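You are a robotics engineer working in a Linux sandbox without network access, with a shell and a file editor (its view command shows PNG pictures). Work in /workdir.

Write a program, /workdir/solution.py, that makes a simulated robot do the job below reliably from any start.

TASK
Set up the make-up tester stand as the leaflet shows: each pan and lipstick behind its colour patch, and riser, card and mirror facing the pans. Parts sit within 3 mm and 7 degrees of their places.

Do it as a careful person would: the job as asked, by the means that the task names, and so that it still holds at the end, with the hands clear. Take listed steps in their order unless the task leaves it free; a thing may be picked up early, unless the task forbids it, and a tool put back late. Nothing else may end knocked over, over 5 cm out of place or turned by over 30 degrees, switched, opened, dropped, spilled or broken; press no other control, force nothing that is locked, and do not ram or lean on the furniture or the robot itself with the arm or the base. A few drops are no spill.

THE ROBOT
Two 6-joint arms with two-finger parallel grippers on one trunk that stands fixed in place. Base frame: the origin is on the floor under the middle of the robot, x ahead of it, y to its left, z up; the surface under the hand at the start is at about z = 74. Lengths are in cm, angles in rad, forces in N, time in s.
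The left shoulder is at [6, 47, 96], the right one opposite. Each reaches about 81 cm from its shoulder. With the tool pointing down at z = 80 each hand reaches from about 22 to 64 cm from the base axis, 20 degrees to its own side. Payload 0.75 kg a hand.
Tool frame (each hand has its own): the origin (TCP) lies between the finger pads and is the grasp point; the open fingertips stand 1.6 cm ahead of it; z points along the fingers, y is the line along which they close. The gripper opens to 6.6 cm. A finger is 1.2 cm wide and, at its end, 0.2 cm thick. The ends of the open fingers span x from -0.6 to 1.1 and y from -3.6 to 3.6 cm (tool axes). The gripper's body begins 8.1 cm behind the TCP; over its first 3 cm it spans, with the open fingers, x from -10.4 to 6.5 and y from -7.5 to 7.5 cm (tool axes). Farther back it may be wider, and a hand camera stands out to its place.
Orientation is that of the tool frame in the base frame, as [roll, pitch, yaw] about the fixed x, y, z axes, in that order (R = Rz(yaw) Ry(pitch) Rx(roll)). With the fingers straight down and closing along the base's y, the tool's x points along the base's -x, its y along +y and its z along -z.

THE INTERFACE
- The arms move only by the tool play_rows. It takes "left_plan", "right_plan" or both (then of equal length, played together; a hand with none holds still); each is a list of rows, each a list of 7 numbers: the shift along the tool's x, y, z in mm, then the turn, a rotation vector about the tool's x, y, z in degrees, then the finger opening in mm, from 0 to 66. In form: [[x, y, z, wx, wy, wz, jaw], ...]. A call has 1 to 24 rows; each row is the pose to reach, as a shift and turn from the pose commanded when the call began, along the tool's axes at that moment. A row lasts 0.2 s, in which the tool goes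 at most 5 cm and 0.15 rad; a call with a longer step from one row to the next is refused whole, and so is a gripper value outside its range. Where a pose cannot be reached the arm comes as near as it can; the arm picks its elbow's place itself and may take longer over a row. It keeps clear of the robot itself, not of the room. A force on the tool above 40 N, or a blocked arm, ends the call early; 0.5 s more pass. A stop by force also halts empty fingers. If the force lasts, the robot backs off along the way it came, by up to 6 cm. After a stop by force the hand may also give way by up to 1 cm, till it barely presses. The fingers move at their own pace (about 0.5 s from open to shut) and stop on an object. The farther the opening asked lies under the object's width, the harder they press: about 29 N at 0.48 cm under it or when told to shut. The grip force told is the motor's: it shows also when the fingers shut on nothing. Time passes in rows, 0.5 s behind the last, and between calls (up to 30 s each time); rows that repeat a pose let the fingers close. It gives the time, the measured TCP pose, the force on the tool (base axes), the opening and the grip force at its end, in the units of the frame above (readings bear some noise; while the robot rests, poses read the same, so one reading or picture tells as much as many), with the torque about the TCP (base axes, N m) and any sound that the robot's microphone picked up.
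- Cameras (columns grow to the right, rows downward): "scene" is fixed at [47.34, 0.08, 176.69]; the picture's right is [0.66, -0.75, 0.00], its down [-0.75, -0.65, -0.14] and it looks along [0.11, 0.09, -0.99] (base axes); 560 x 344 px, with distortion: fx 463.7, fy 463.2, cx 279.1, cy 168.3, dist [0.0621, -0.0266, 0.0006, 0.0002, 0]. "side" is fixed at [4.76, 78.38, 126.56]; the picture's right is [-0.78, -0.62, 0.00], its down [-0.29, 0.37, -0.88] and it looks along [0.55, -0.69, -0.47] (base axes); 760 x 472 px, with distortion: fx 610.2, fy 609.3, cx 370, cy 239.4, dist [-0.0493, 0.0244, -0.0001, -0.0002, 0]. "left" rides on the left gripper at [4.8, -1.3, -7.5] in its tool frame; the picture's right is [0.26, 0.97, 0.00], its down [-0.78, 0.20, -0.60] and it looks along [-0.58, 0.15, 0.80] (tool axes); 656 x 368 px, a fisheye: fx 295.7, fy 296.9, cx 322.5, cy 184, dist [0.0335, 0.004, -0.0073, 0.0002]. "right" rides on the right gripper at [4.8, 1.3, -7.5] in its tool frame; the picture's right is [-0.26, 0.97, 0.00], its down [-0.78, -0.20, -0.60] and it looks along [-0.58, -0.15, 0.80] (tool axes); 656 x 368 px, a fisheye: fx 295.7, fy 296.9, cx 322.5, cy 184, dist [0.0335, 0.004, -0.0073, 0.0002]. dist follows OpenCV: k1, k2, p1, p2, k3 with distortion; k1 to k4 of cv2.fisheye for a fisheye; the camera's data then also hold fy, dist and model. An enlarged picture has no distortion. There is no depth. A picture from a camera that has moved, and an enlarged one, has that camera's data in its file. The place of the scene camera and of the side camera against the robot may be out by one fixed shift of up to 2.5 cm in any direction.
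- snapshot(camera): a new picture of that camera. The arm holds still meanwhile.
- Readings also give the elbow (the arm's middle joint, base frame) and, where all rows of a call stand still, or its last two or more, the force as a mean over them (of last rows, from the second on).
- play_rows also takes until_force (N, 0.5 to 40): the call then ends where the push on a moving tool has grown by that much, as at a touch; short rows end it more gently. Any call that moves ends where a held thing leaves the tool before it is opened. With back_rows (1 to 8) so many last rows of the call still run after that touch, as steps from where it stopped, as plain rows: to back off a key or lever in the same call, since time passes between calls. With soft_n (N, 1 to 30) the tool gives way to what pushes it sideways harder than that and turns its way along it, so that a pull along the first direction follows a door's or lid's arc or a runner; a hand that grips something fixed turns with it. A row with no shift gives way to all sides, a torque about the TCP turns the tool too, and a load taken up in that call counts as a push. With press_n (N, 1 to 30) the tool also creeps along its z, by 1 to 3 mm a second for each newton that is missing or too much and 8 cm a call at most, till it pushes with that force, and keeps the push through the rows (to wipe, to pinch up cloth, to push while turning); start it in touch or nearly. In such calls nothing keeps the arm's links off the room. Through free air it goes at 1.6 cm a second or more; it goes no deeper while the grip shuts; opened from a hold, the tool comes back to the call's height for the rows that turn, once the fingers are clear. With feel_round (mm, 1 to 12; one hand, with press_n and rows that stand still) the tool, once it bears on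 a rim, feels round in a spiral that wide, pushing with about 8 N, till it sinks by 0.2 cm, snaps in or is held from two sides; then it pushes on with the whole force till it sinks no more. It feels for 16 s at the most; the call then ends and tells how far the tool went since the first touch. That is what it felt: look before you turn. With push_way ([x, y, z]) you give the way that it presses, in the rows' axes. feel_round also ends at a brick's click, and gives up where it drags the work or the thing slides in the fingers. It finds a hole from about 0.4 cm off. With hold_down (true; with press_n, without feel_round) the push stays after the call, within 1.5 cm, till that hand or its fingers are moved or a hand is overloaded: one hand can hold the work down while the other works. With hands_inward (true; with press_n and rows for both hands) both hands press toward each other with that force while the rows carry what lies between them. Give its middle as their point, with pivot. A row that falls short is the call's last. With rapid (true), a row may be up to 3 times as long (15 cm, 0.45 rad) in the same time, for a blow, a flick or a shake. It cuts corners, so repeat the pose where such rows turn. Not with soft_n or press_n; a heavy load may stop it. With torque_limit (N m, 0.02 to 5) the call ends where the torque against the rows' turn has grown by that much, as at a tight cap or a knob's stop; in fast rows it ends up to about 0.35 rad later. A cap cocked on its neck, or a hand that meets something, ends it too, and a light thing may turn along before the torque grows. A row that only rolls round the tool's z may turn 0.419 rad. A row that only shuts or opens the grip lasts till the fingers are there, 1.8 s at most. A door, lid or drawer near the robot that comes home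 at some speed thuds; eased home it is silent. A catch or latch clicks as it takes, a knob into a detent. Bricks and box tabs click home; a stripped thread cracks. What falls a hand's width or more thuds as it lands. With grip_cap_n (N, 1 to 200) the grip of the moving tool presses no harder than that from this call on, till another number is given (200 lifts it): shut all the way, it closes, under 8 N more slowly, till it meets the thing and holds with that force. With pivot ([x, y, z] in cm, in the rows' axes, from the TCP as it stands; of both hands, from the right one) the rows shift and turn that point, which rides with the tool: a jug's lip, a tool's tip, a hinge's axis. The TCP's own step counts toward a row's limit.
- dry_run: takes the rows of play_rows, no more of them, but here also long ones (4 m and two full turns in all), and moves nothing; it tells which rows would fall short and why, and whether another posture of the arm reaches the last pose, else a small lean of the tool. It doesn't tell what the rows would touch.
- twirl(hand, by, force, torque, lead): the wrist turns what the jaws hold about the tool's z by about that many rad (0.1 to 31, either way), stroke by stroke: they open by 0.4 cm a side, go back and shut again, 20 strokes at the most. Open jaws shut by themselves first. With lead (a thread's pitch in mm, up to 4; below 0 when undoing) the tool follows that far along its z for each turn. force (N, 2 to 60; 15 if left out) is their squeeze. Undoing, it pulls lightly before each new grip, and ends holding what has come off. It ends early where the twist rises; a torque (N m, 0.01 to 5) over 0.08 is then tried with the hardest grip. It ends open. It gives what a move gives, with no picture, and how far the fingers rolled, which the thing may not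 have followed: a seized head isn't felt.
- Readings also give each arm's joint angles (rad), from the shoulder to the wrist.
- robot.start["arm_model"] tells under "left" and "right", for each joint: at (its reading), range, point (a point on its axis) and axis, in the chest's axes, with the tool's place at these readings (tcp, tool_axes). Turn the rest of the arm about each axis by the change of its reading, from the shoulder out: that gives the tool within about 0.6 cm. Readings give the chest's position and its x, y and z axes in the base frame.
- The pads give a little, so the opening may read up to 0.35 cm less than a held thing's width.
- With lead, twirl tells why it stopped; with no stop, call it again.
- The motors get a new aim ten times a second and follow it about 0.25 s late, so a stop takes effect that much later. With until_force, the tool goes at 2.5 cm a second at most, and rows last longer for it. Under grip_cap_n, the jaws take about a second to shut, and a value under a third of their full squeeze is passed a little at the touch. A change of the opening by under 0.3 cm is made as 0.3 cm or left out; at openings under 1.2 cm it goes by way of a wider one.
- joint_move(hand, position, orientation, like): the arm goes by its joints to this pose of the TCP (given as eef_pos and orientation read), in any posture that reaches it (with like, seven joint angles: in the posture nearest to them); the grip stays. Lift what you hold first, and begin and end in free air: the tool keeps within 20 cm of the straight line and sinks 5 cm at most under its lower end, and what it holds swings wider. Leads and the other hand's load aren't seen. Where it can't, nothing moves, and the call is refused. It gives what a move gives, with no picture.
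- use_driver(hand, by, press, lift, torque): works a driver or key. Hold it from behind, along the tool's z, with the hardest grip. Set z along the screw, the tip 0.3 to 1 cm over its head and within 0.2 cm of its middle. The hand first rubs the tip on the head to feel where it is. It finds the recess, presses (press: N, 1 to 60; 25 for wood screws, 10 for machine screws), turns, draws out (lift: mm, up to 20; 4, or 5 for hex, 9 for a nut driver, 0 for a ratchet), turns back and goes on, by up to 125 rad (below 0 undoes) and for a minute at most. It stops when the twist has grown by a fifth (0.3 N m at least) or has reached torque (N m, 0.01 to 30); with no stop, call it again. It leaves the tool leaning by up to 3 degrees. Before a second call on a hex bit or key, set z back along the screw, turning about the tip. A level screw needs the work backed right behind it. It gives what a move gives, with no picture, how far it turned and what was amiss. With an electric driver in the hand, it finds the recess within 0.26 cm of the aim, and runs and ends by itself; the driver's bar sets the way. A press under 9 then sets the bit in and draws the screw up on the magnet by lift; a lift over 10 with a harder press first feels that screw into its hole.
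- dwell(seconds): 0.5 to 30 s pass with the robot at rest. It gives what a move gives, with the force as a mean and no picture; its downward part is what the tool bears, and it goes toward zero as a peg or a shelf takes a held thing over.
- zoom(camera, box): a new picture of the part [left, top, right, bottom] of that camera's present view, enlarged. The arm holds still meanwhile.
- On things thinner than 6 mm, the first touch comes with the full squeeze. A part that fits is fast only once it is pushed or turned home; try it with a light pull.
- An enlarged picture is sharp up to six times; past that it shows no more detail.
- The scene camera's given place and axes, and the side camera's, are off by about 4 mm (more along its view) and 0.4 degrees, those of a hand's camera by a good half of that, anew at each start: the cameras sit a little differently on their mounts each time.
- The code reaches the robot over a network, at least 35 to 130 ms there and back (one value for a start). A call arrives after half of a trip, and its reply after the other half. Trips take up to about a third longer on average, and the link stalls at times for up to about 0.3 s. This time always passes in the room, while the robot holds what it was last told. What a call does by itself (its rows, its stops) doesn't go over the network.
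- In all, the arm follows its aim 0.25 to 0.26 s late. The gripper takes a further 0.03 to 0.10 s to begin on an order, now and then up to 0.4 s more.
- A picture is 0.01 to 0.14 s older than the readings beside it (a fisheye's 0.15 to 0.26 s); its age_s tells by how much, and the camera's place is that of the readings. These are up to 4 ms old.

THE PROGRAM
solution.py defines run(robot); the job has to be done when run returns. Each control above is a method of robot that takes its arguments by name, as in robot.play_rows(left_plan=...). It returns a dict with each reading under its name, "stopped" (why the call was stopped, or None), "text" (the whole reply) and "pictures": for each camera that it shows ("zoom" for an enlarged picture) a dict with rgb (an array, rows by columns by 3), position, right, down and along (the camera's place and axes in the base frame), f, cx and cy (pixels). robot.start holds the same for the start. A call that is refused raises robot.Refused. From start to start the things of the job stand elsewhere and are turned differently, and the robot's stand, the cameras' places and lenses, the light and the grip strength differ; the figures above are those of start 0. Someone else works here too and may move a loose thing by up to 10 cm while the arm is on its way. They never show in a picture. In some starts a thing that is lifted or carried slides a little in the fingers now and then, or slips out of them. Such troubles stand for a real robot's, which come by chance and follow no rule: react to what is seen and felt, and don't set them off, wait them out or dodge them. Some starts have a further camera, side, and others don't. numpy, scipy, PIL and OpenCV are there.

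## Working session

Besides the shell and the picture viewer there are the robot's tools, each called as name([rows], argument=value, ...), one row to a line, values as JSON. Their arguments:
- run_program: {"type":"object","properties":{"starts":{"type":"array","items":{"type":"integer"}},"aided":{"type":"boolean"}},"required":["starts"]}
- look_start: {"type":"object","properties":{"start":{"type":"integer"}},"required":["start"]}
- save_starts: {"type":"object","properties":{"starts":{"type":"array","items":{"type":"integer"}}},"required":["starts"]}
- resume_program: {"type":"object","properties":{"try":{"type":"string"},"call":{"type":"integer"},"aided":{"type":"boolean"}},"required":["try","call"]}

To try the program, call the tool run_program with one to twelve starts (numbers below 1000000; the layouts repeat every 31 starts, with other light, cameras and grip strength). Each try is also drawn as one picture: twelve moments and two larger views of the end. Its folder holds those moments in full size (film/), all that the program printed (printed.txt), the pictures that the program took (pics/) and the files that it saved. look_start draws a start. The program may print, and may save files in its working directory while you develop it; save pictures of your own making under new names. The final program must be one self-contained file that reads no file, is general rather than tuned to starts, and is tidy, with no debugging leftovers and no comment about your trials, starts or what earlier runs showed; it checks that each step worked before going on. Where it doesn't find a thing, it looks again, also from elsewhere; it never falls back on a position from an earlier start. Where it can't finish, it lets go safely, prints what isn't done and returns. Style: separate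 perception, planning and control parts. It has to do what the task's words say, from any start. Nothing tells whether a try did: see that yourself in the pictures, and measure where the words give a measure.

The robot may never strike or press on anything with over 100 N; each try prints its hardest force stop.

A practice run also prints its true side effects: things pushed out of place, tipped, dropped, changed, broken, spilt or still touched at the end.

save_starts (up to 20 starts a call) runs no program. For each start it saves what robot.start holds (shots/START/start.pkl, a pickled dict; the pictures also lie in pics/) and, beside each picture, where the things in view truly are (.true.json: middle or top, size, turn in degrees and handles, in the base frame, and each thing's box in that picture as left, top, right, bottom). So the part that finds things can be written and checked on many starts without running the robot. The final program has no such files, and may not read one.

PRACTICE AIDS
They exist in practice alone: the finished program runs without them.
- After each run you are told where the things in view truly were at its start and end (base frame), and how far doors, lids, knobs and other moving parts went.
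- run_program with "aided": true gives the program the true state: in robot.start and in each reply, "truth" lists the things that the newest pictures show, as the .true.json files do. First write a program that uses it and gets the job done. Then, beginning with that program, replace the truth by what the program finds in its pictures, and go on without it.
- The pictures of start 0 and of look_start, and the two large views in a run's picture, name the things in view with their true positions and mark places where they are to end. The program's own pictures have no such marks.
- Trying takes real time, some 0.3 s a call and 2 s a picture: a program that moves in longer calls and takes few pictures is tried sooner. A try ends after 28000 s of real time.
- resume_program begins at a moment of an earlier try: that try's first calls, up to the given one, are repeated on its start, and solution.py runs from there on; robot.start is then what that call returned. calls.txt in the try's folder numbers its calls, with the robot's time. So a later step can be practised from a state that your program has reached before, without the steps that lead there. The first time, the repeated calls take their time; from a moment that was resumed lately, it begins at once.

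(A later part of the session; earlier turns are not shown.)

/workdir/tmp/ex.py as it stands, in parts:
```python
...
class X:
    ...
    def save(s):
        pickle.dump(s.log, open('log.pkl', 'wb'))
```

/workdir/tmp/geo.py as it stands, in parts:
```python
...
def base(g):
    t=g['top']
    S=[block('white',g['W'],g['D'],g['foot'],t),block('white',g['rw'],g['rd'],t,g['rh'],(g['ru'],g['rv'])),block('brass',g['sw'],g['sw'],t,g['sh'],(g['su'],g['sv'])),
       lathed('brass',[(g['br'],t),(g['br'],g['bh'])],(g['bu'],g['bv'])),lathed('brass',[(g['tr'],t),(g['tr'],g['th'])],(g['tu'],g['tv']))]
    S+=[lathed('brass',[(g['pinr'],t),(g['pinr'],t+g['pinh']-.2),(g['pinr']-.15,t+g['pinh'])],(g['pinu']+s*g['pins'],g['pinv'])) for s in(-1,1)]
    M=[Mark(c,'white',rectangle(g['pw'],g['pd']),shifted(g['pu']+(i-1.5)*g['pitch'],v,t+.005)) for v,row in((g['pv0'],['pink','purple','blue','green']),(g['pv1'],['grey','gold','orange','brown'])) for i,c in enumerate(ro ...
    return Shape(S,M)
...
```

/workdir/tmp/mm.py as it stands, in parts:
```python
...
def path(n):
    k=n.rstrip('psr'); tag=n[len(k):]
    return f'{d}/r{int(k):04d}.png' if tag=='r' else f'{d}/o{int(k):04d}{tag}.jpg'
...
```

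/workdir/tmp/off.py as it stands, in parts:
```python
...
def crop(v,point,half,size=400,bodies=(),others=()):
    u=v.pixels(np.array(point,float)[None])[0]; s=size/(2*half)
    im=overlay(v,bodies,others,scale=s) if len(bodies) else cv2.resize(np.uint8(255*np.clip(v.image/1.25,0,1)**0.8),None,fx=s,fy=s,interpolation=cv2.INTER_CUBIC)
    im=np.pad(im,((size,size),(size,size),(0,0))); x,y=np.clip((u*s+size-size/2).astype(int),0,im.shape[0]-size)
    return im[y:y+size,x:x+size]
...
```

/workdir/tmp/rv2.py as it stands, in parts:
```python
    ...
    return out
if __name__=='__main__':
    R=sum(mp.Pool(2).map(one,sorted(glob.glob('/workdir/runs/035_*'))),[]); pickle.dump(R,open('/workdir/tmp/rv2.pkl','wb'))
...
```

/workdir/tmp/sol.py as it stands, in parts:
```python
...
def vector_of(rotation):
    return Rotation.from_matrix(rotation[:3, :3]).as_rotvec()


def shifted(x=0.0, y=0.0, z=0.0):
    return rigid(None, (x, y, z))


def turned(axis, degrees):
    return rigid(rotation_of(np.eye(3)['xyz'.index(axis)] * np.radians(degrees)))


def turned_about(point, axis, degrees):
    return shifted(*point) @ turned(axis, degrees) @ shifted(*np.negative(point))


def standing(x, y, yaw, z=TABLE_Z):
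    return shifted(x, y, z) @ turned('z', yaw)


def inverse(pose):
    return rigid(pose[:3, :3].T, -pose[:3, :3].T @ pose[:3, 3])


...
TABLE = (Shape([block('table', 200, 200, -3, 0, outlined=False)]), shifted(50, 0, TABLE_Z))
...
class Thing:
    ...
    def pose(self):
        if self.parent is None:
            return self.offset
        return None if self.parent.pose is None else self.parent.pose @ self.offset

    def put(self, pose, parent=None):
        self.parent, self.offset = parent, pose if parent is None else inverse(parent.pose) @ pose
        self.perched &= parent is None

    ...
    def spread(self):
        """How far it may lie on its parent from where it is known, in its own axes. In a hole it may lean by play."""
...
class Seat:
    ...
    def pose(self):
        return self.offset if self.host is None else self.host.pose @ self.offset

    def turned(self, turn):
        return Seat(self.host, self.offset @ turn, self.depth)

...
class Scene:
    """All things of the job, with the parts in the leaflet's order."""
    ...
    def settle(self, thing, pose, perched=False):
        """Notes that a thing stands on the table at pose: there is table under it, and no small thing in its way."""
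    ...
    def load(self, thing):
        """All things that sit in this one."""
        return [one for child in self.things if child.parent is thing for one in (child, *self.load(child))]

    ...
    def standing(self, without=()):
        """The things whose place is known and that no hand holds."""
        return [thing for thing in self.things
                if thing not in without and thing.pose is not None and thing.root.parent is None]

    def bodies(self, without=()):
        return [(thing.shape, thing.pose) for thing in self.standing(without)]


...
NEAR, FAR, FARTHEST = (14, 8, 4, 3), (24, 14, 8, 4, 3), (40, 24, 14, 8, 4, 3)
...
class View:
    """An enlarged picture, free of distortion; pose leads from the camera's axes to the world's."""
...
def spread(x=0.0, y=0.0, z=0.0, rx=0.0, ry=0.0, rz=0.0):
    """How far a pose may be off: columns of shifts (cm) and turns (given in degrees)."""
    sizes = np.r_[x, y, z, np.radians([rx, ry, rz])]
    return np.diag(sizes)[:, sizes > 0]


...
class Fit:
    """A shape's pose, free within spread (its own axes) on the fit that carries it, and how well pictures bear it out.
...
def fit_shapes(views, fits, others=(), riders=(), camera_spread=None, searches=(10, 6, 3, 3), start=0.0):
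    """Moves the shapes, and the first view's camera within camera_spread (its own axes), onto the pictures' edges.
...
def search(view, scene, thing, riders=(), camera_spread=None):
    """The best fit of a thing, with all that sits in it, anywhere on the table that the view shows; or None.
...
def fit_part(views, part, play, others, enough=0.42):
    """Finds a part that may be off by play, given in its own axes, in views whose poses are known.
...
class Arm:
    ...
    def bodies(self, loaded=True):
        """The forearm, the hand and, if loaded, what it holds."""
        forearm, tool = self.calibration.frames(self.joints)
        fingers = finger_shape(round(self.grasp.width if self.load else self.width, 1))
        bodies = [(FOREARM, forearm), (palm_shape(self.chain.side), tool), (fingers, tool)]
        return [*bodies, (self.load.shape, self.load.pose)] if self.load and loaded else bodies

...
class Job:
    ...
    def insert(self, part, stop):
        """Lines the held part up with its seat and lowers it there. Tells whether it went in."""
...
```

View /workdir/tmp/m1.png

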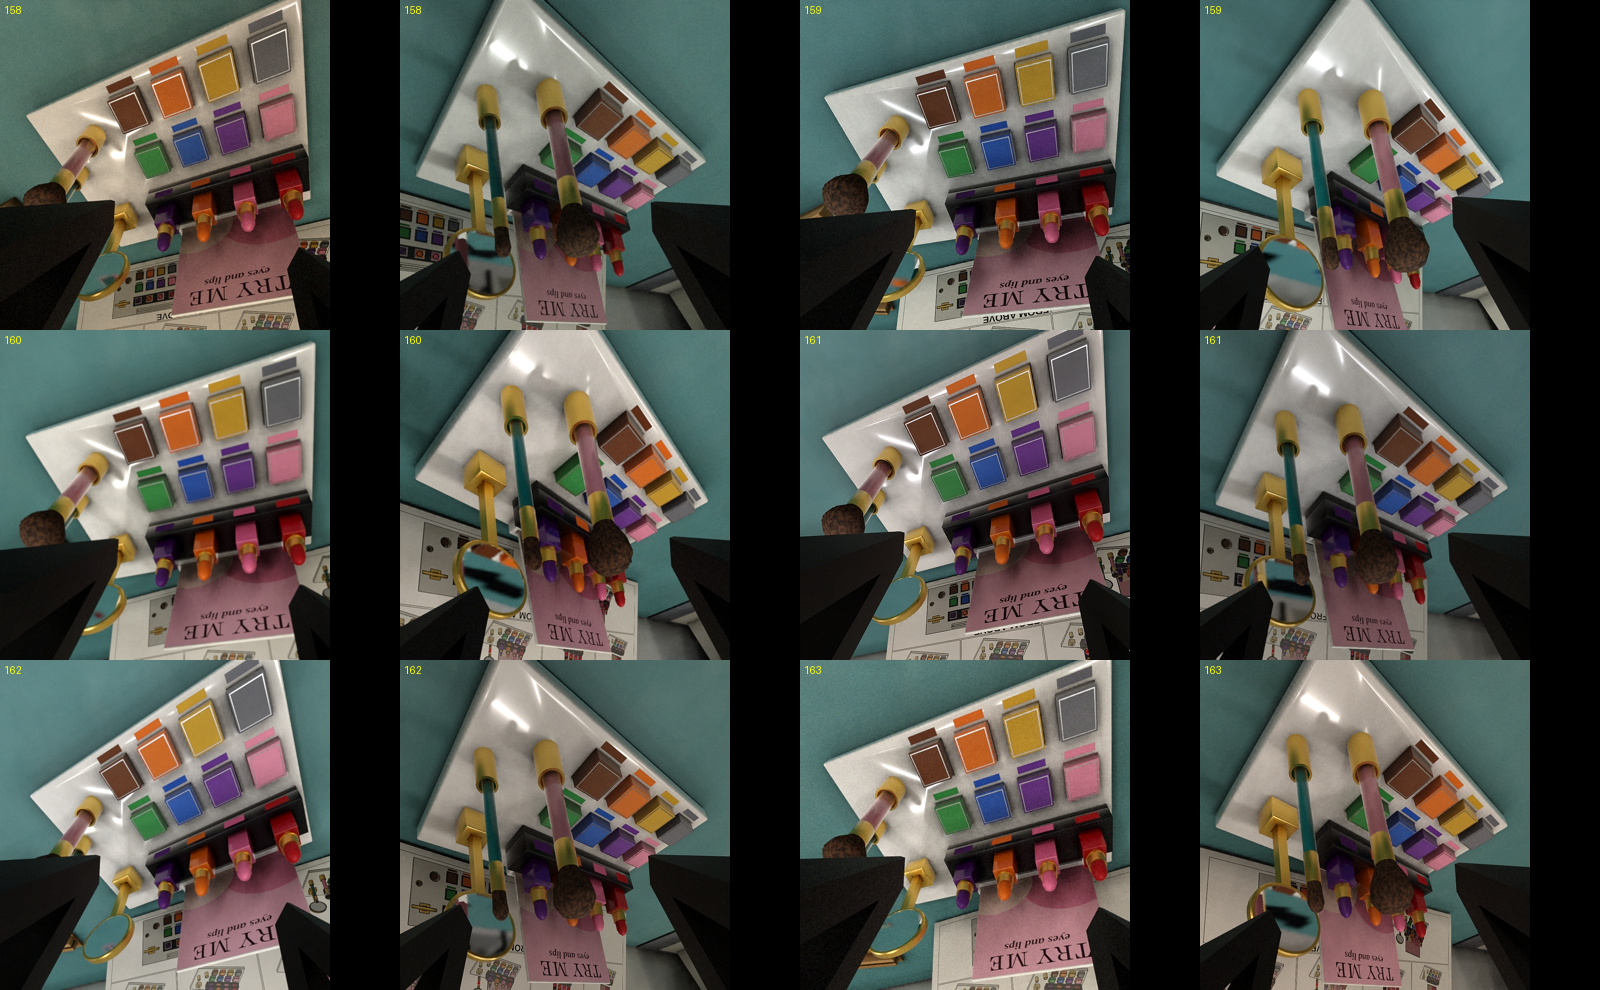

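View /workdir/tmp/m2.png

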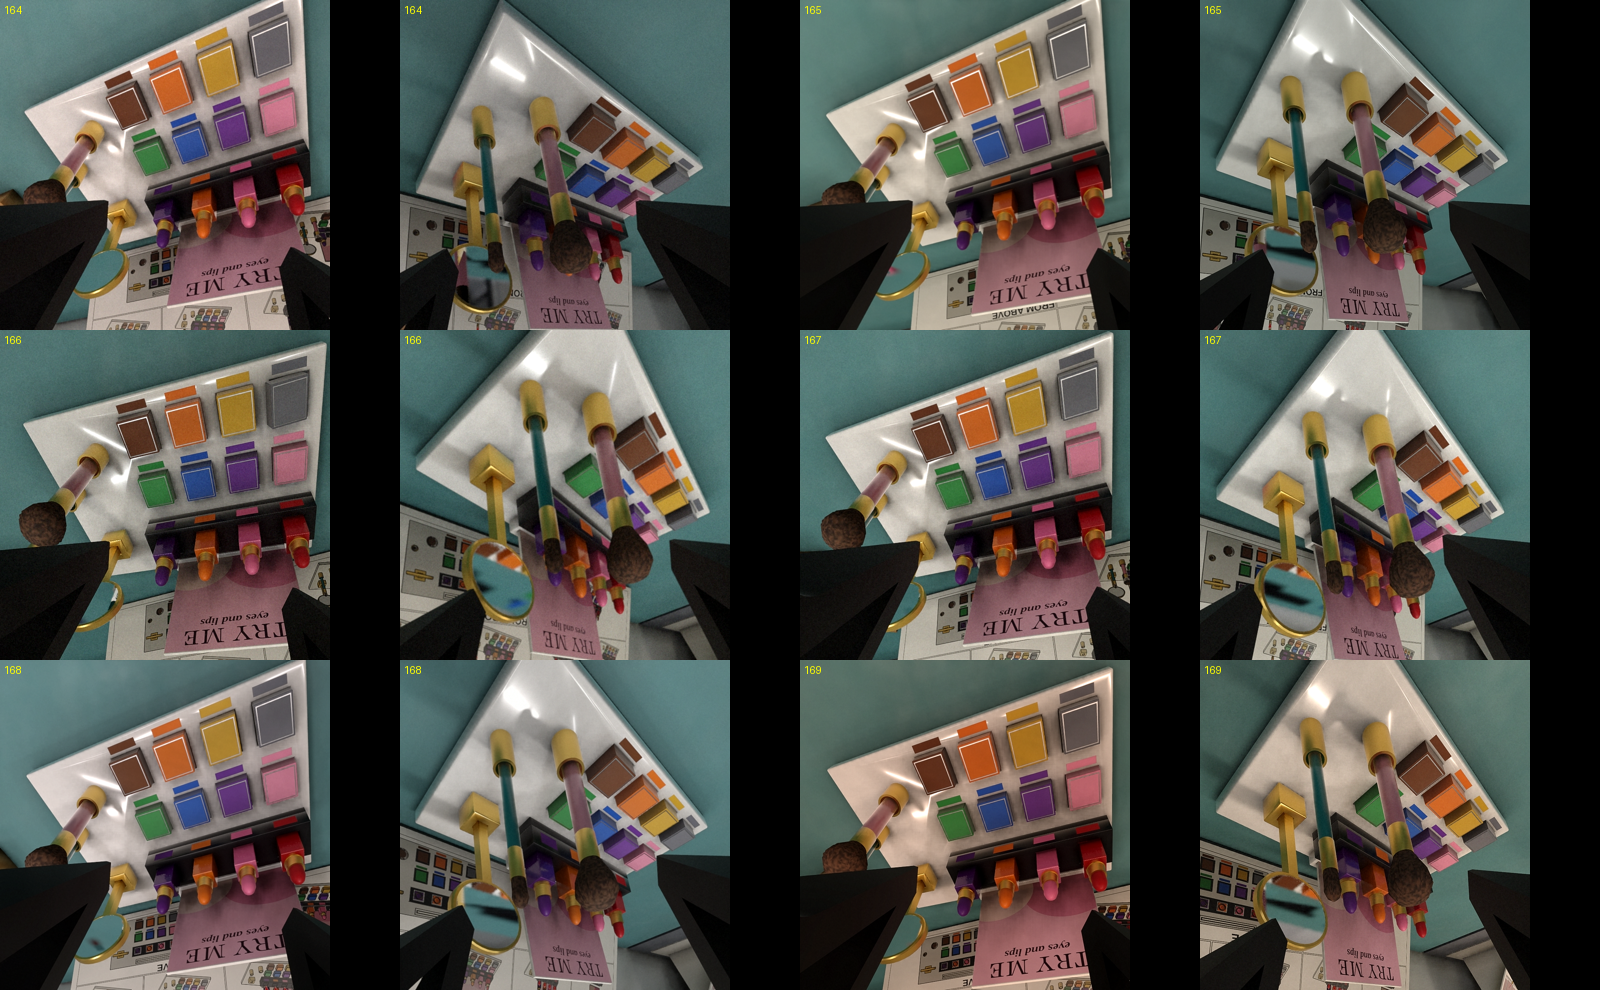

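```bash
cd /workdir && python3 - <<'EOF'
import glob
from PIL import Image,ImageDraw,ImageOps
ps=sorted(glob.glob('runs/044_start166/pics/*_zoom.png'),key=lambda p:int(p.split('/')[-1].split('_')[0]))
print(len(ps))
W=160;c=10
sel=ps[40:100]
M=Image.new('RGB',(W*c,130*6))
for i,p in enumerate(sel):
    im=Image.open(p).convert('RGB'); im.thumbnail((W,130)); ImageDraw.Draw(im).text((2,2),p.split('/')[-1][:3],fill='yellow'); M.paste(im,(i%c*W,i//c*130))
M.save('tmp/m.png')
EOF
sed -n 1,60p tmp/off.py; cat tmp/short.py
```

```text
178
from dev import *
def views(d):
    "yield (n, View with final pose, riders world bodies, look record)"
    cams=dict(load(d+'/cams.pkl'))
    for r in load(d+'/looks.pkl'):
        if 'cam' not in r: continue
        p=dict(cams[r['n']]); p['rgb']=np.asarray(Image.open(f"{d}/r{r['n']:04d}.png"))
        v=sol.View(p); v.pose=r['cam']; v.n=r['n']
        side=-1 if r['arm']=='left' else 1
        yield r,v,[(palm_shape(side),r['riders'][1]),(finger_shape(round(r['width'],1)),r['riders'][2])]
def getview(run,st,n):
    for r,v,b in views(f'/workdir/runs/{run:03d}_start{st}'):
        if r['n']==n: return r,v,b
def crop(v,point,half,size=400,bodies=(),others=()):
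    u=v.pixels(np.array(point,float)[None])[0]; s=size/(2*half)
    im=overlay(v,bodies,others,scale=s) if len(bodies) else cv2.resize(np.uint8(255*np.clip(v.image/1.25,0,1)**0.8),None,fx=s,fy=s,interpolation=cv2.INTER_CUBIC)
    im=np.pad(im,((size,size),(size,size),(0,0))); x,y=np.clip((u*s+size-size/2).astype(int),0,im.shape[0]-size)
    return im[y:y+size,x:x+size]
def rawview(run,st,n):
    d=f'/workdir/runs/{run:03d}_start{st}'; p=dict(dict(load(d+'/cams.pkl'))[n]); p['rgb']=np.asarray(Image.open(f"{d}/r{n:04d}.png")); v=sol.View(p); v.n=n
    return v
def jobat(run,st,n):
    import glob
    fs=sorted(glob.glob(f'/workdir/runs/{run:03d}_start{st}/job*.pkl'),key=lambda f:int(f.split('job')[-1][:-4]))
    return pickle.load(open((fs[:1]+[f for f in fs if int(f.split('job')[-1][:-4])<=n])[-1],'rb'))
def loud():
    old=sol.fit_shapes
    def f(views,fits,*a,**k):
        p=fits[0].pose; r=old(views,fits,*a,**k); x=fits[0]
        print(f'   try ({p[0,3]:.1f},{p[1,3]:.1f},{yaw_of(p):.0f}) -> ({x.pose[0,3]:.1f},{x.pose[1,3]:.1f},{yaw_of(x.pose):.0f}) seen {x.seen} share {x.share:.2f} shown {x.shown:.2f} fill {x.fill:.2f}'); return r
    sol.fit_shapes=f
def freshscene(run,st,n):
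    "a Scene of the present code with the poses of the job saved before call n"
    old=jobat(run,st,n).scene; sc=Scene(); by={t.name:t for t in sc.things}
    for o in old.things:
        t=by[o.name]; t.offset=o.offset; t.parent=by[o.parent.name] if isinstance(o.parent,Thing) else None; t.credit=getattr(o,"credit",1)
        if getattr(o,'seated',None): t.seated=Seat(by[o.seated.host.name],o.seated.offset,o.seated.depth)
    sc.by=by
    return sc
def ridersof(v,b): return [(s,inverse(v.pose)@p) for s,p in b]
def edgeplot(v,shape,pose,others,half=None,size=700):
    "outline points: green matched, red weak weight, yellow off"
    o=visible_outline(v,shape,pose,others); px,nm,w=find_edges(v,o,pose,3); u=v.pixels(carry(pose,o.points)); miss=np.abs(((px-u)*nm).sum(1))
    c=(u.min(0)+u.max(0))/2; half=half or (u.max(0)-u.min(0)).max()/2+12; s=size/(2*half)
    M=np.array([[s,0,size/2-s*c[0]],[0,s,size/2-s*c[1]]]); im=cv2.warpAffine(np.uint8(255*np.clip(v.image/1.25,0,1)**0.8),M,(size,size),flags=cv2.INTER_CUBIC)
    for p,ww,m in zip(u,w,miss): cv2.circle(im,tuple(int(x) for x in M@np.r_[p,1]),1,(0,255,0) if ww>.2 and m<1.6 else (255,0,0) if ww<=.2 else (255,255,0),-1)
    return im
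import sys; sys.path.insert(0,'/workdir/tmp')
from dev import *
import traceback,json
def run(robot):
    out=sys.stdout; sys.stdout=open('log.txt','w',buffering=1); t0=time.time()
    st=os.getcwd().split('start')[-1]; cfg=json.load(open('/workdir/tmp/short.json')); cfg=cfg.get(st,cfg['*'])
    robot=Spy(robot); hook(robot); oldp=sol.Job.pick; drops=dict(cfg.get('drop',{}))
    def pick(job,part,stop):
        oldp(job,part,stop)
        if part.name in drops:
            height,tip,*over=drops.pop(part.name); arm=stop.arm
            arm.straight(shifted(z=6)@arm.pose)
            if over:
                at=carry(job.scene.base.pose,[*over,0])[:2] if abs(over[0])<20 else np.array(over)
                job.travel(arm,shifted(*(at-part.pose[:2,3]))@arm.pose)
            if tip:
                goals=[arm.pose@turned('x',t) for t in (tip,-tip)]
                job.travel(arm,min(goals,key=lambda g:strain(arm,[g])))
            arm.straight(shifted(z=TABLE_Z+height-carry(part.pose,part.shape.points)[:,2].min())@arm.pose)
            robot.play_rows(**{f'{arm.name}_plan':[[0,0,0,0,0,0,10*arm.grasp.width+20]]*7}); print('DROPPED',part.name,robot.n)
            arm.jaw=arm.grasp.width+2; arm.straight(arm.pose@shifted(z=-6)); arm.jaw=0
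    sol.Job.pick=pick; oldf=sol.Job.find_front; flips=list(cfg.get('flip',[]))
    def find_front(job,part):
        oldf(job,part)
        if part.name in flips: flips.remove(part.name); part.offset=part.offset@turned('z',180); part.front_evidence=5; print('FLIPPED',part.name)
    sol.Job.find_front=find_front
    try:
        job=sol.Job(robot); job.survey()
        for part in job.scene.parts:
            if part.name in cfg['parts']: job.install(part)
        job.inspect(); print('undone',[p.name for p in job.scene.parts if p.name in cfg['parts'] and not p.done])
    except Exception: traceback.print_exc(file=sys.stdout)
    sys.stdout.close(); sys.stdout=out
    L=open('log.txt').read().splitlines()
    print(f'{robot.n} calls {time.time()-t0:.0f}s',' | '.join([l.strip()[:90] for l in L if l.startswith('Trouble')][:8]+L[-1:]))
```

View /workdir/tmp/m.png

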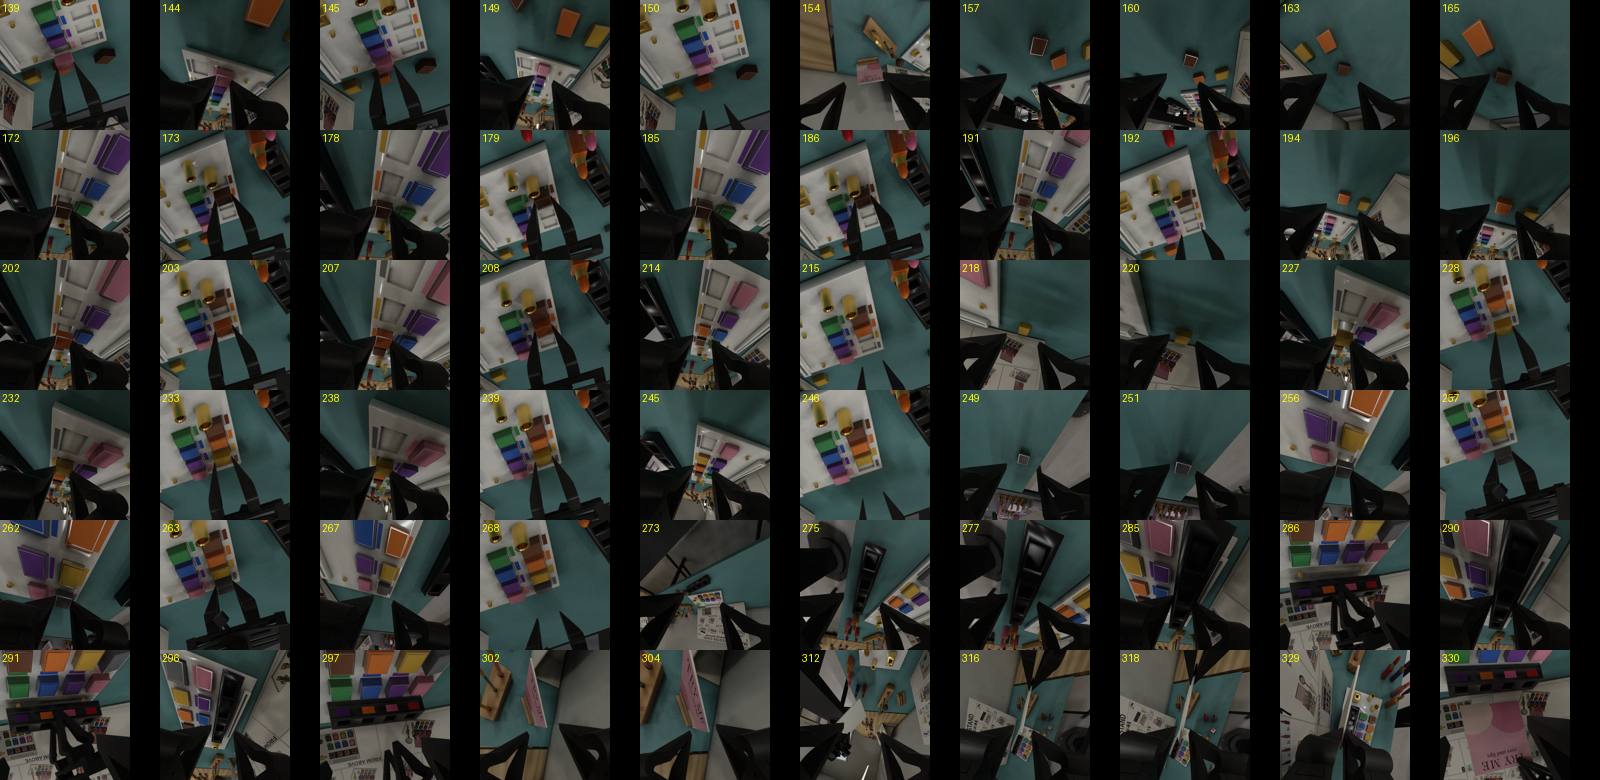

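```bash
cd /workdir && python3 - <<'EOF'
import glob
from PIL import Image,ImageDraw,ImageOps
M=Image.new('RGB',(1600,1000))
for i,n in enumerate([256,262,267,554,257,263,268,558]):
    im=Image.open(f'runs/044_start166/pics/{n}_zoom.png').convert('RGB'); print(im.size)
    im=im.point(lambda v:255*min(1,v/170)**0.8); im.thumbnail((400,500)); ImageDraw.Draw(im).text((2,2),str(n),fill='yellow'); M.paste(im,(i%4*400,i//4*410))
M.crop((0,0,1600,820)).save('tmp/m.png')
EOF
cat runs/044_start166/pics/267_zoom.json; sed -n 225,250p runs/044_start166/calls.txt | tr '\n' ';'
```

```text
(656, 656)
(656, 656)
(656, 656)
(656, 656)
(656, 656)
(656, 656)
(656, 656)
(656, 656)
{"position": [45.32, 14.18, 89.06], "right": [-0.9973, -0.0092, -0.0737], "down": [-0.0645, 0.5993, 0.798], "along": [0.0368, 0.8005, -0.5983], "f": 299.8, "cx": 322.2, "cy": 452.3, "age_s": 0.187}225 585.2 s play_rows;226 586.4 s play_rows;227 586.5 s zoom;228 591.7 s zoom;229 604.1 s play_rows;230 605.3 s play_rows;231 607.6 s play_rows;232 607.7 s zoom;233 614.1 s zoom;234 621.2 s play_rows;235 623.4 s play_rows;236 624.7 s play_rows;237 624.8 s zoom;238 637.7 s play_rows;239 637.8 s zoom;240 641.3 s play_rows;241 641.3 s zoom;242 644.5 s play_rows;243 645.9 s play_rows;244 647.4 s play_rows;245 651.2 s play_rows;246 656.6 s play_rows;247 658.2 s play_rows;248 658.3 s zoom;249 659.8 s zoom;250 662.8 s play_rows;
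```

View /workdir/tmp/m.png

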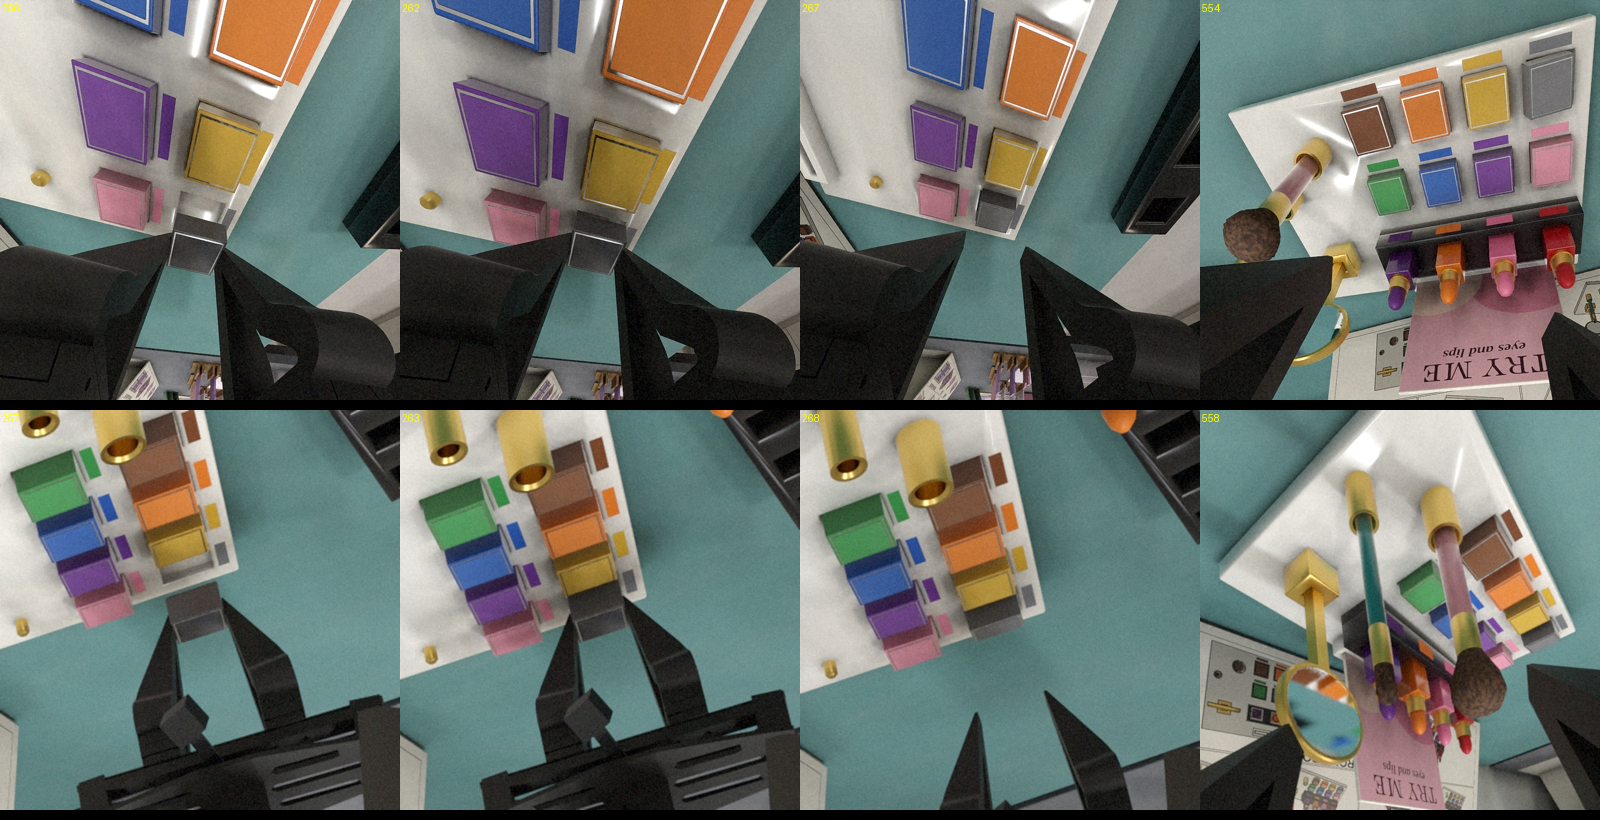

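```bash
cd /workdir && cat > tmp/y1.py <<'EOF'
import re,glob,numpy as np
rows=[]
for f in sorted(glob.glob('/workdir/runs/0[34]*_start*/log.txt')):
    if int(f.split('/')[3][:3])<35: continue
    for l in open(f):
        m=re.match(r'\s+left (\w+) pan \[(.*?)\] \[(.*?)\] (\S+) (\S+) / (\S+) (\S+)',l)
        if m: rows.append((f.split('/')[3],m[1],np.array(m[2].split(),float),np.array(m[3].split(),float),*map(float,m.groups()[3:])))
print(len(rows))
z=np.array([r[2][2] for r in rows]); t=np.array([np.hypot(*r[3][:2]) for r in rows]); s=np.array([np.hypot(*r[2][:2]) for r in rows])
for nm,a in (('z',z),('tilt',t),('side',s)): print(nm,np.percentile(a,[1,50,90,99,99.7,100]).round(2))
for r in sorted(rows,key=lambda r:-(r[2][2]/0.25+np.hypot(*r[3][:2])/11))[:14]: print(r)
EOF
python3 tmp/y1.py; sed -n 1,80p tmp/dev.py
```

```text
627
z [-0.18  0.04  0.09  0.13  0.14  0.15]
tilt [0.1  0.82 2.58 3.66 5.   5.16]
side [0.01 0.07 0.22 0.29 0.32 0.35]
('042_start145', 'brown', array([-0.06, -0.03,  0.12]), array([ 0.8,  5.1, -0.1]), 0.7, 0.87, 0.73, 0.87)
('035_start122', 'brown', array([-0.1 , -0.12,  0.14]), array([-0.3,  3.1,  0.4]), 0.77, 0.89, 0.86, 0.89)
('039_start143', 'brown', array([-0.13, -0.16,  0.14]), array([-0.3,  2.9,  0.2]), 0.76, 0.9, 0.83, 0.9)
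('039_start132', 'green', array([-0.07,  0.01,  0.12]), array([ 0.3,  3.6, -0.5]), 0.92, 0.86, 0.92, 0.86)
('039_start139', 'brown', array([ 0.05, -0.05,  0.13]), array([-2.5, -1.9,  0.6]), 0.71, 0.89, 0.73, 0.89)
('039_start143', 'green', array([-0.08, -0.18,  0.15]), array([-0.3,  2.2,  0.4]), 0.81, 0.83, 0.83, 0.83)
('042_start152', 'green', array([-0.08,  0.  ,  0.12]), array([0.2, 3.5, 0.2]), 0.91, 0.86, 0.92, 0.85)
('042_start148', 'green', array([-0.12, -0.09,  0.14]), array([0.1, 2.6, 0.5]), 0.79, 0.88, 0.86, 0.89)
('035_start130', 'brown', array([-0.1 , -0.08,  0.11]), array([-2.5,  2.8,  2.1]), 0.51, 0.81, 0.68, 0.82)
('035_start127', 'brown', array([ 0.09, -0.06,  0.13]), array([-1.9, -2.1,  1.1]), 0.68, 0.89, 0.69, 0.88)
('035_start124', 'green', array([-0.06, -0.05,  0.12]), array([0.3, 3.2, 0. ]), 0.9, 0.83, 0.9, 0.82)
('042_start153', 'brown', array([-0.11, -0.13,  0.12]), array([-0.6,  3. , -0.1]), 0.86, 0.88, 0.83, 0.87)
('035_start128', 'green', array([-0.08, -0.03,  0.11]), array([0.6, 3.4, 0.3]), 0.92, 0.87, 0.94, 0.87)
('039_start137', 'green', array([-0.07, -0.04,  0.11]), array([0.6, 3.4, 0.1]), 0.9, 0.86, 0.91, 0.85)
from dbg import *
import sol,time,os
NAMES={'base':'white tester base','riser':'black lipstick riser','big brush':'big blusher brush','slim brush':'slim eyeshadow brush'}
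def tname(n): return NAMES.get(n) or n.replace('rose','pink').replace(' pan',' eyeshadow pan').replace(' lipstick',' tester lipstick')
def short(n): return n.replace(' lipstick','L').replace(' pan','P')
TIMES={}
class Spy:
    def __init__(s,robot,n=0): s.r=robot; s.start=robot.start; s.Refused=robot.Refused; s.n=n
    def __getstate__(s): return {'n':s.n,'start':s.start}
    def __setstate__(s,d): s.__dict__.update(d)
    def __getattr__(s,k):
        if k.startswith('__') or k=='r': raise AttributeError(k)
        f=getattr(s.r,k)
        def g(**a):
            if s.n>1250: raise RuntimeError('dev cap')
            s.n+=1; t=time.time(); r=f(**a); TIMES[k]=TIMES.get(k,0)+time.time()-t; TIMES['n'+k]=TIMES.get('n'+k,0)+1
            if k=='zoom': s.pic=dict(r['pictures']['zoom'])
            elif r['stopped']: print('  STOPPED',s.n,r['stopped'],'|',repr(r['text'][-200:]))
            return r
        return g
def dump(name,obj):
    with open(name,'ab') as f: pickle.dump(obj,f)
def load(name):
    out=[]
    with open(name,'rb') as f:
        while True:
            try: out.append(pickle.load(f))
            except EOFError: return out
def hook(spy,save=True):
    old=sol.align; oldp=sol.fit_part; olds=sol.search_all; oldv=sol.View.__init__; oldi=sol.Job.install
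    def init(self,p):
        oldv(self,p); self.n=spy.n
        Image.fromarray(p['rgb']).save(f'r{spy.n:04d}.png',compress_level=1); dump('cams.pkl',(spy.n,{k:v for k,v in p.items() if k!='rgb'}))
    sol.View.__init__=init
    def show(view,bodies,others,tag):
        if save and tag=='s': Image.fromarray(overlay(view,bodies,[TABLE,*others])).save(f'o{view.n:04d}{tag}.jpg',quality=88)
    def align(view,arm,scene,others=(),*a,**k):
        before=arm.pose; t=time.time()
        fits=old(view,arm,scene,others,*a,**k)
        d=six_of(inverse(before)@arm.pose)
        print(f'  look {view.n} {arm.name[0]} {length(d[:3]):.2f}cm {np.degrees(length(d[3:])):.1f}d',' '.join(f"{short(t.name)}:{f.share:.1f}/{f.fill:.1f}/{f.seen}" for t,f in fits.items() if f.seen>=30 and (not f.good or t is scene.base)),f'{time.time()-t:.1f}s')
        dump('looks.pkl',dict(n=view.n,riders=[p for s,p in arm.bodies()],arm=arm.name,cam=view.pose,tool=arm.pose,width=arm.width,load=arm.load and (arm.load.name,arm.load.pose),fits={t.name:(f.pose,f.seen,f.share,f.fill) for t,f in fits.items()}))
        show(view,[(t.shape,f.pose) for t,f in fits.items()],[*arm.bodies(),*others],'')
        return fits
    def fit_part(views,part,play,others,**k):
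        before=part.pose; f=oldp(views,part,play,others,**k); d=six_of(inverse(before)@f.pose)
        print(f'  part {[v.n for v in views]} {f.share:.2f}/{f.fill:.2f}/{f.seen}',d[:3].round(2),np.degrees(d[3:]).round(1))
        dump('looks.pkl',dict(part=part.name,ns=[v.n for v in views],pose=f.pose,before=before))
        for v in views: show(v,[(part.shape,f.pose)],others,'p')
        return f
    def search_all(view,scene,riders=()):
        if not scene.missing: return
        t=time.time(); m=scene.missing; olds(view,scene,riders); new=[x for x in m if x.pose is not None]
        print('  found',view.n,' '.join(f'{short(x.name)}({x.pose[0,3]:.1f},{x.pose[1,3]:.1f},{yaw_of(x.pose):.0f})' for x in new),f'{time.time()-t:.1f}s')
        show(view,scene.bodies(),[(s,view.pose@p) for s,p in riders],'s')
    def install(job,part):
        if not part.done:
            print('==',part.name,'call',spy.n,flush=True); pickle.dump(job,open(f'job{spy.n}.pkl','wb'))
        return oldi(job,part)
    oldf=sol.Arm.follow
    def follow(arm,path,trust=2.5):
        rec=dict(n=spy.n+1,arm=arm.name,start=arm.joints,goal=np.array(path[-1]),before=arm.ways,free=trust>0,trust=trust,sag=arm.band.sag.copy(),rows=len(path),load=arm.load and arm.load.name,slack=arm.band.slack.copy())
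        ok=oldf(arm,path,trust); rec.update(aim=arm.aim,ok=ok,end=arm.joints,ways=arm.ways,state=arm.calibration.state.copy(),width=arm.width); dump('moves.pkl',rec); return ok
    sol.Arm.follow=follow
    sol.align=align; sol.fit_part=fit_part; sol.search_all=search_all; sol.Job.install=install
def resumed(robot,path):
    job=pickle.load(open(path,'rb')); spy=job.robot; spy.r=robot; spy.Refused=robot.Refused; hook(spy); return job
```

```bash
cd /workdir && cat > tmp/y2.py <<'EOF'
import sys; sys.path.insert(0,'/workdir/tmp')
from off import *
import json,glob
BASE=standing(50,12,-95)
def picview(run,st,n):
    d=f'/workdir/runs/{run:03d}_start{st}/pics/{n:03d}_zoom'
    p=json.load(open(d+'.json')); p['rgb']=np.asarray(Image.open(d+'.png').convert('RGB')); v=sol.View(p); v.n=n; return v
def fullscene(count=17,base=BASE):
    sc=Scene(); sc.settle(sc.base,base)
    for t in sc.things:
        if t.parent is not None: t.parent=t.offset=None
    for p in sc.parts[:count]: p.put(p.home.pose,p.home.host); p.seated=p.home
    return sc
def lock(v,sc):
    fit=search(v,sc,sc.base,(),spread(0.5,0.5,0.5,1.5,1.5,1.5))
    if fit is None: return None
    v.pose=sc.base.pose@inverse(fit.pose)@v.pose
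    fits={}
    for t in sc.standing(): fits[t]=Fit(t.shape,t.expected,t.spread,fits.get(t.parent))
    fit_shapes([v],list(fits.values()),[TABLE],(),spread(0.3,0.3,0.3,1,1,1),NEAR)
    return fits
def rep(tag,part,f):
    m=inverse(part.seated.pose)@f.pose
    print(f'   {tag:10s}',m[:3,3].round(2),np.degrees(vector_of(m)).round(1),f'share {f.share:.2f} fill {f.fill:.2f} seen {f.seen}')
if __name__=='__main__':
  for ns,count in (((267,268),8),((554,558),17),((296,297),9)):
    sc=fullscene(count,standing(49.8,12.5,-99)); vs=[picview(44,166,n) for n in ns]
    ok=[lock(v,sc) for v in vs]; print(ns,[bool(o) for o in ok]); vs=[v for v,o in zip(vs,ok) if o]
    for part in sc.parts[6:8]:
        print(' ',part.name); others=sc.bodies([part])
        seated=Fit(part.shape,part.expected,part.spread); fit_shapes(vs,[seated],[TABLE,*others],searches=(6,4,3)); rep('seated',part,seated)
        part.put(seated.pose,part.parent); rep('free',part,fit_part(vs,part,spread(0.15,0.15,0.2,3,3,3),others))
        for yaw in (0,90,180,270):
            T=turned('z',yaw); pose=part.seated.pose@T@shifted(0.2)@turned_about((-1.335,0,0),'y',-10.8)@inverse(T)
            f=Fit(part.shape,pose,spread(0.1,0.1,0.03,1,1,1.5)); fit_shapes(vs,[f],[TABLE,*others],searches=(6,4,3)); rep(f'perch{yaw}',part,f)
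            f=Fit(part.shape,f.pose,spread(0.15,0.15,0.2,8,8,3)); fit_shapes(vs,[f],[TABLE,*others],searches=(4,3,3)); rep(f'  freed',part,f)
EOF
python3 tmp/y2.py
```

```text
(267, 268) [True, True]
  gold pan
   seated     [-0.06  0.03  0.01] [-0.4  0.6  1.3] share 0.51 fill 0.87 seen 162
   free       [-0.06  0.15  0.02] [0.2 0.7 0.1] share 0.63 fill 0.84 seen 163
   perch0     [0.15 0.13 0.27] [ -0.  -10.3  -0.4] share 0.44 fill 0.86 seen 190
     freed    [0.14 0.17 0.21] [ 0.6 -6.8 -0.6] share 0.36 fill 0.84 seen 215
   perch90    [0.   0.19 0.25] [10.3  0.  -0.4] share 0.51 fill 0.89 seen 167
     freed    [-0.01  0.14  0.17] [ 8.   0.  -0.7] share 0.49 fill 0.89 seen 142
   perch180   [-0.25 -0.03  0.27] [ 0.1 10.3  0.3] share 0.33 fill 0.89 seen 126
     freed    [-0.23 -0.03  0.25] [0.  9.4 0.5] share 0.34 fill 0.90 seen 127
   perch270   [ 0.02 -0.13  0.24] [-11.1   0.2  -0.3] share 0.36 fill 0.90 seen 181
     freed    [-0.02 -0.06  0.18] [-8.3  0.9  0.7] share 0.41 fill 0.90 seen 157
  grey pan
   seated     [ 0.09  0.03 -0.03] [-0.8  0.1  1.6] share 0.47 fill 0.94 seen 177
   free       [0.02 0.02 0.01] [-1.4 -5.5  2.3] share 0.47 fill 0.97 seen 182
   perch0     [0.35 0.01 0.26] [ -0.3 -11.1   0.9] share 0.54 fill 0.97 seen 127
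     freed    [0.38 0.02 0.3 ] [ -1.5 -12.5   2.7] share 0.52 fill 0.97 seen 145
   perch90    [-0.04  0.2   0.27] [10.1 -0.2  0.5] share 0.41 fill 0.98 seen 172
     freed    [0.03 0.07 0.55] [ 2.8  1.9 -1.7] share 0.51 fill 0.95 seen 161
   perch180   [-0.23  0.03  0.26] [-0.  10.7  0.4] share 0.21 fill 0.97 seen 169
     freed    [-0.3  -0.03  0.26] [-2.9 10.4  2.2] share 0.33 fill 0.96 seen 175
   perch270   [-0.06 -0.16  0.25] [-10.6  -0.1   1.1] share 0.35 fill 0.98 seen 192
     freed    [-0.05 -0.1   0.45] [-6.8  2.5  3.4] share 0.37 fill 0.95 seen 221
(554, 558) [True, True]
  gold pan
   seated     [ 0.04 -0.02  0.08] [0.3 0.9 0.1] share 0.78 fill 0.96 seen 144
   free       [ 0.04 -0.02  0.08] [0.4 1.  0.1] share 0.77 fill 0.96 seen 145
   perch0     [ 0.15 -0.04  0.26] [  0.2 -10.2  -0.2] share 0.60 fill 0.96 seen 152
     freed    [ 0.13 -0.04  0.19] [ 0.5 -4.6 -0.4] share 0.73 fill 0.95 seen 124
   perch90    [0.05 0.17 0.23] [10.1  0.3 -0.4] share 0.67 fill 0.96 seen 196
     freed    [ 0.04 -0.01  0.08] [ 0.8  1.  -0.1] share 0.77 fill 0.96 seen 145
   perch180   [-0.17 -0.04  0.28] [0.2 9.6 0.4] share 0.54 fill 0.97 seen 158
     freed    [-0.06 -0.03  0.17] [0.4 4.7 0.4] share 0.65 fill 0.96 seen 129
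   perch270   [ 0.04 -0.23  0.25] [-9.7  0.2 -0.3] share 0.54 fill 0.94 seen 221
     freed    [ 0.05 -0.17  0.18] [-7.3 -0.  -0.2] share 0.66 fill 0.94 seen 173
  grey pan
   seated     [ 0.03  0.08 -0.05] [-0.3 -1.   0.6] share 0.73 fill 0.98 seen 124
   free       [0.1  0.06 0.1 ] [  0.  -10.5   0.4] share 0.65 fill 0.98 seen 162
   perch0     [0.26 0.02 0.24] [ -0.2 -11.2   0.3] share 0.60 fill 0.98 seen 146
     freed    [0.28 0.02 0.22] [ -0.4 -11.8   0. ] share 0.71 fill 0.98 seen 144
   perch90    [0.01 0.22 0.26] [10.7 -0.4  1.4] share 0.47 fill 0.98 seen 147
     freed    [0.16 0.11 0.15] [ 4.  -8.9  1.3] share 0.76 fill 0.97 seen 147
   perch180   [-0.12  0.05  0.23] [ 0.  11.1  0.3] share 0.32 fill 0.97 seen 124
     freed    [-0.12  0.08  0.14] [ 0.4 13.2  0.9] share 0.43 fill 0.99 seen 127
   perch270   [-0.07 -0.13  0.25] [-10.8  -0.4   0.4] share 0.39 fill 0.98 seen 195
     freed    [ 0.06 -0.    0.1 ] [-4.1 -9.3  0.2] share 0.63 fill 0.98 seen 189
(296, 297) [False, True]
  gold pan
   seated     [-0.03 -0.02  0.01] [0.7 0.  0.3] share 0.97 fill 0.86 seen 98
   free       [-0.03 -0.03  0.01] [0.7 0.  0.3] share 0.97 fill 0.86 seen 98
   perch0     [ 0.17 -0.05  0.24] [  0.1 -10.8   0.1] share 0.46 fill 0.90 seen 96
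     freed    [ 0.15 -0.05  0.22] [  0.5 -10.7  -0.2] share 0.49 fill 0.88 seen 95
   perch90    [0.   0.21 0.26] [10.6  0.1  0.2] share 0.33 fill 0.90 seen 104
     freed    [-0.09  0.15  0.17] [7.5 1.6 1.5] share 0.46 fill 0.88 seen 101
   perch180   [-0.27 -0.05  0.27] [ 0.5 10.5  0.2] share 0.30 fill 0.89 seen 102
     freed    [-0.28 -0.06  0.33] [ 1.1 11.8 -0. ] share 0.32 fill 0.90 seen 103
   perch270   [ 0.01 -0.22  0.25] [-10.7  -0.3   0.5] share 0.49 fill 0.87 seen 80
     freed    [ 0.04 -0.19  0.18] [-5.3 -0.6  0.2] share 0.47 fill 0.89 seen 101
  grey pan
   seated     [ 0.05  0.03 -0.02] [ 0.1 -0.1 -0.1] share 0.20 fill 0.99 seen 75
   free       [0.12 0.15 0.1 ] [ 0.  -9.6  1.1] share 0.79 fill 0.99 seen 77
   perch0     [ 0.29 -0.02  0.25] [  0.4 -11.5   0.4] share 0.72 fill 0.99 seen 72
     freed    [ 0.32 -0.03  0.27] [  0.7 -12.    0.8] share 0.71 fill 0.99 seen 72
   perch90    [-0.02  0.2   0.26] [10.7 -0.2  0. ] share 0.16 fill 0.98 seen 77
     freed    [-0.03  0.17  0.25] [ 3.6 -3.4 -2.9] share 0.38 fill 0.99 seen 76
   perch180   [-0.17  0.    0.25] [-0.1 10.8  0.1] share 0.04 fill 0.98 seen 74
     freed    [-0.18  0.    0.24] [-0.3  9.5  0.3] share 0.03 fill 0.98 seen 74
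   perch270   [ 0.03 -0.15  0.24] [-10.9  -0.3  -0.1] share 0.17 fill 0.99 seen 63
     freed    [ 0.07 -0.12  0.24] [-12.3  -0.5  -0.2] share 0.19 fill 0.99 seen 63
```

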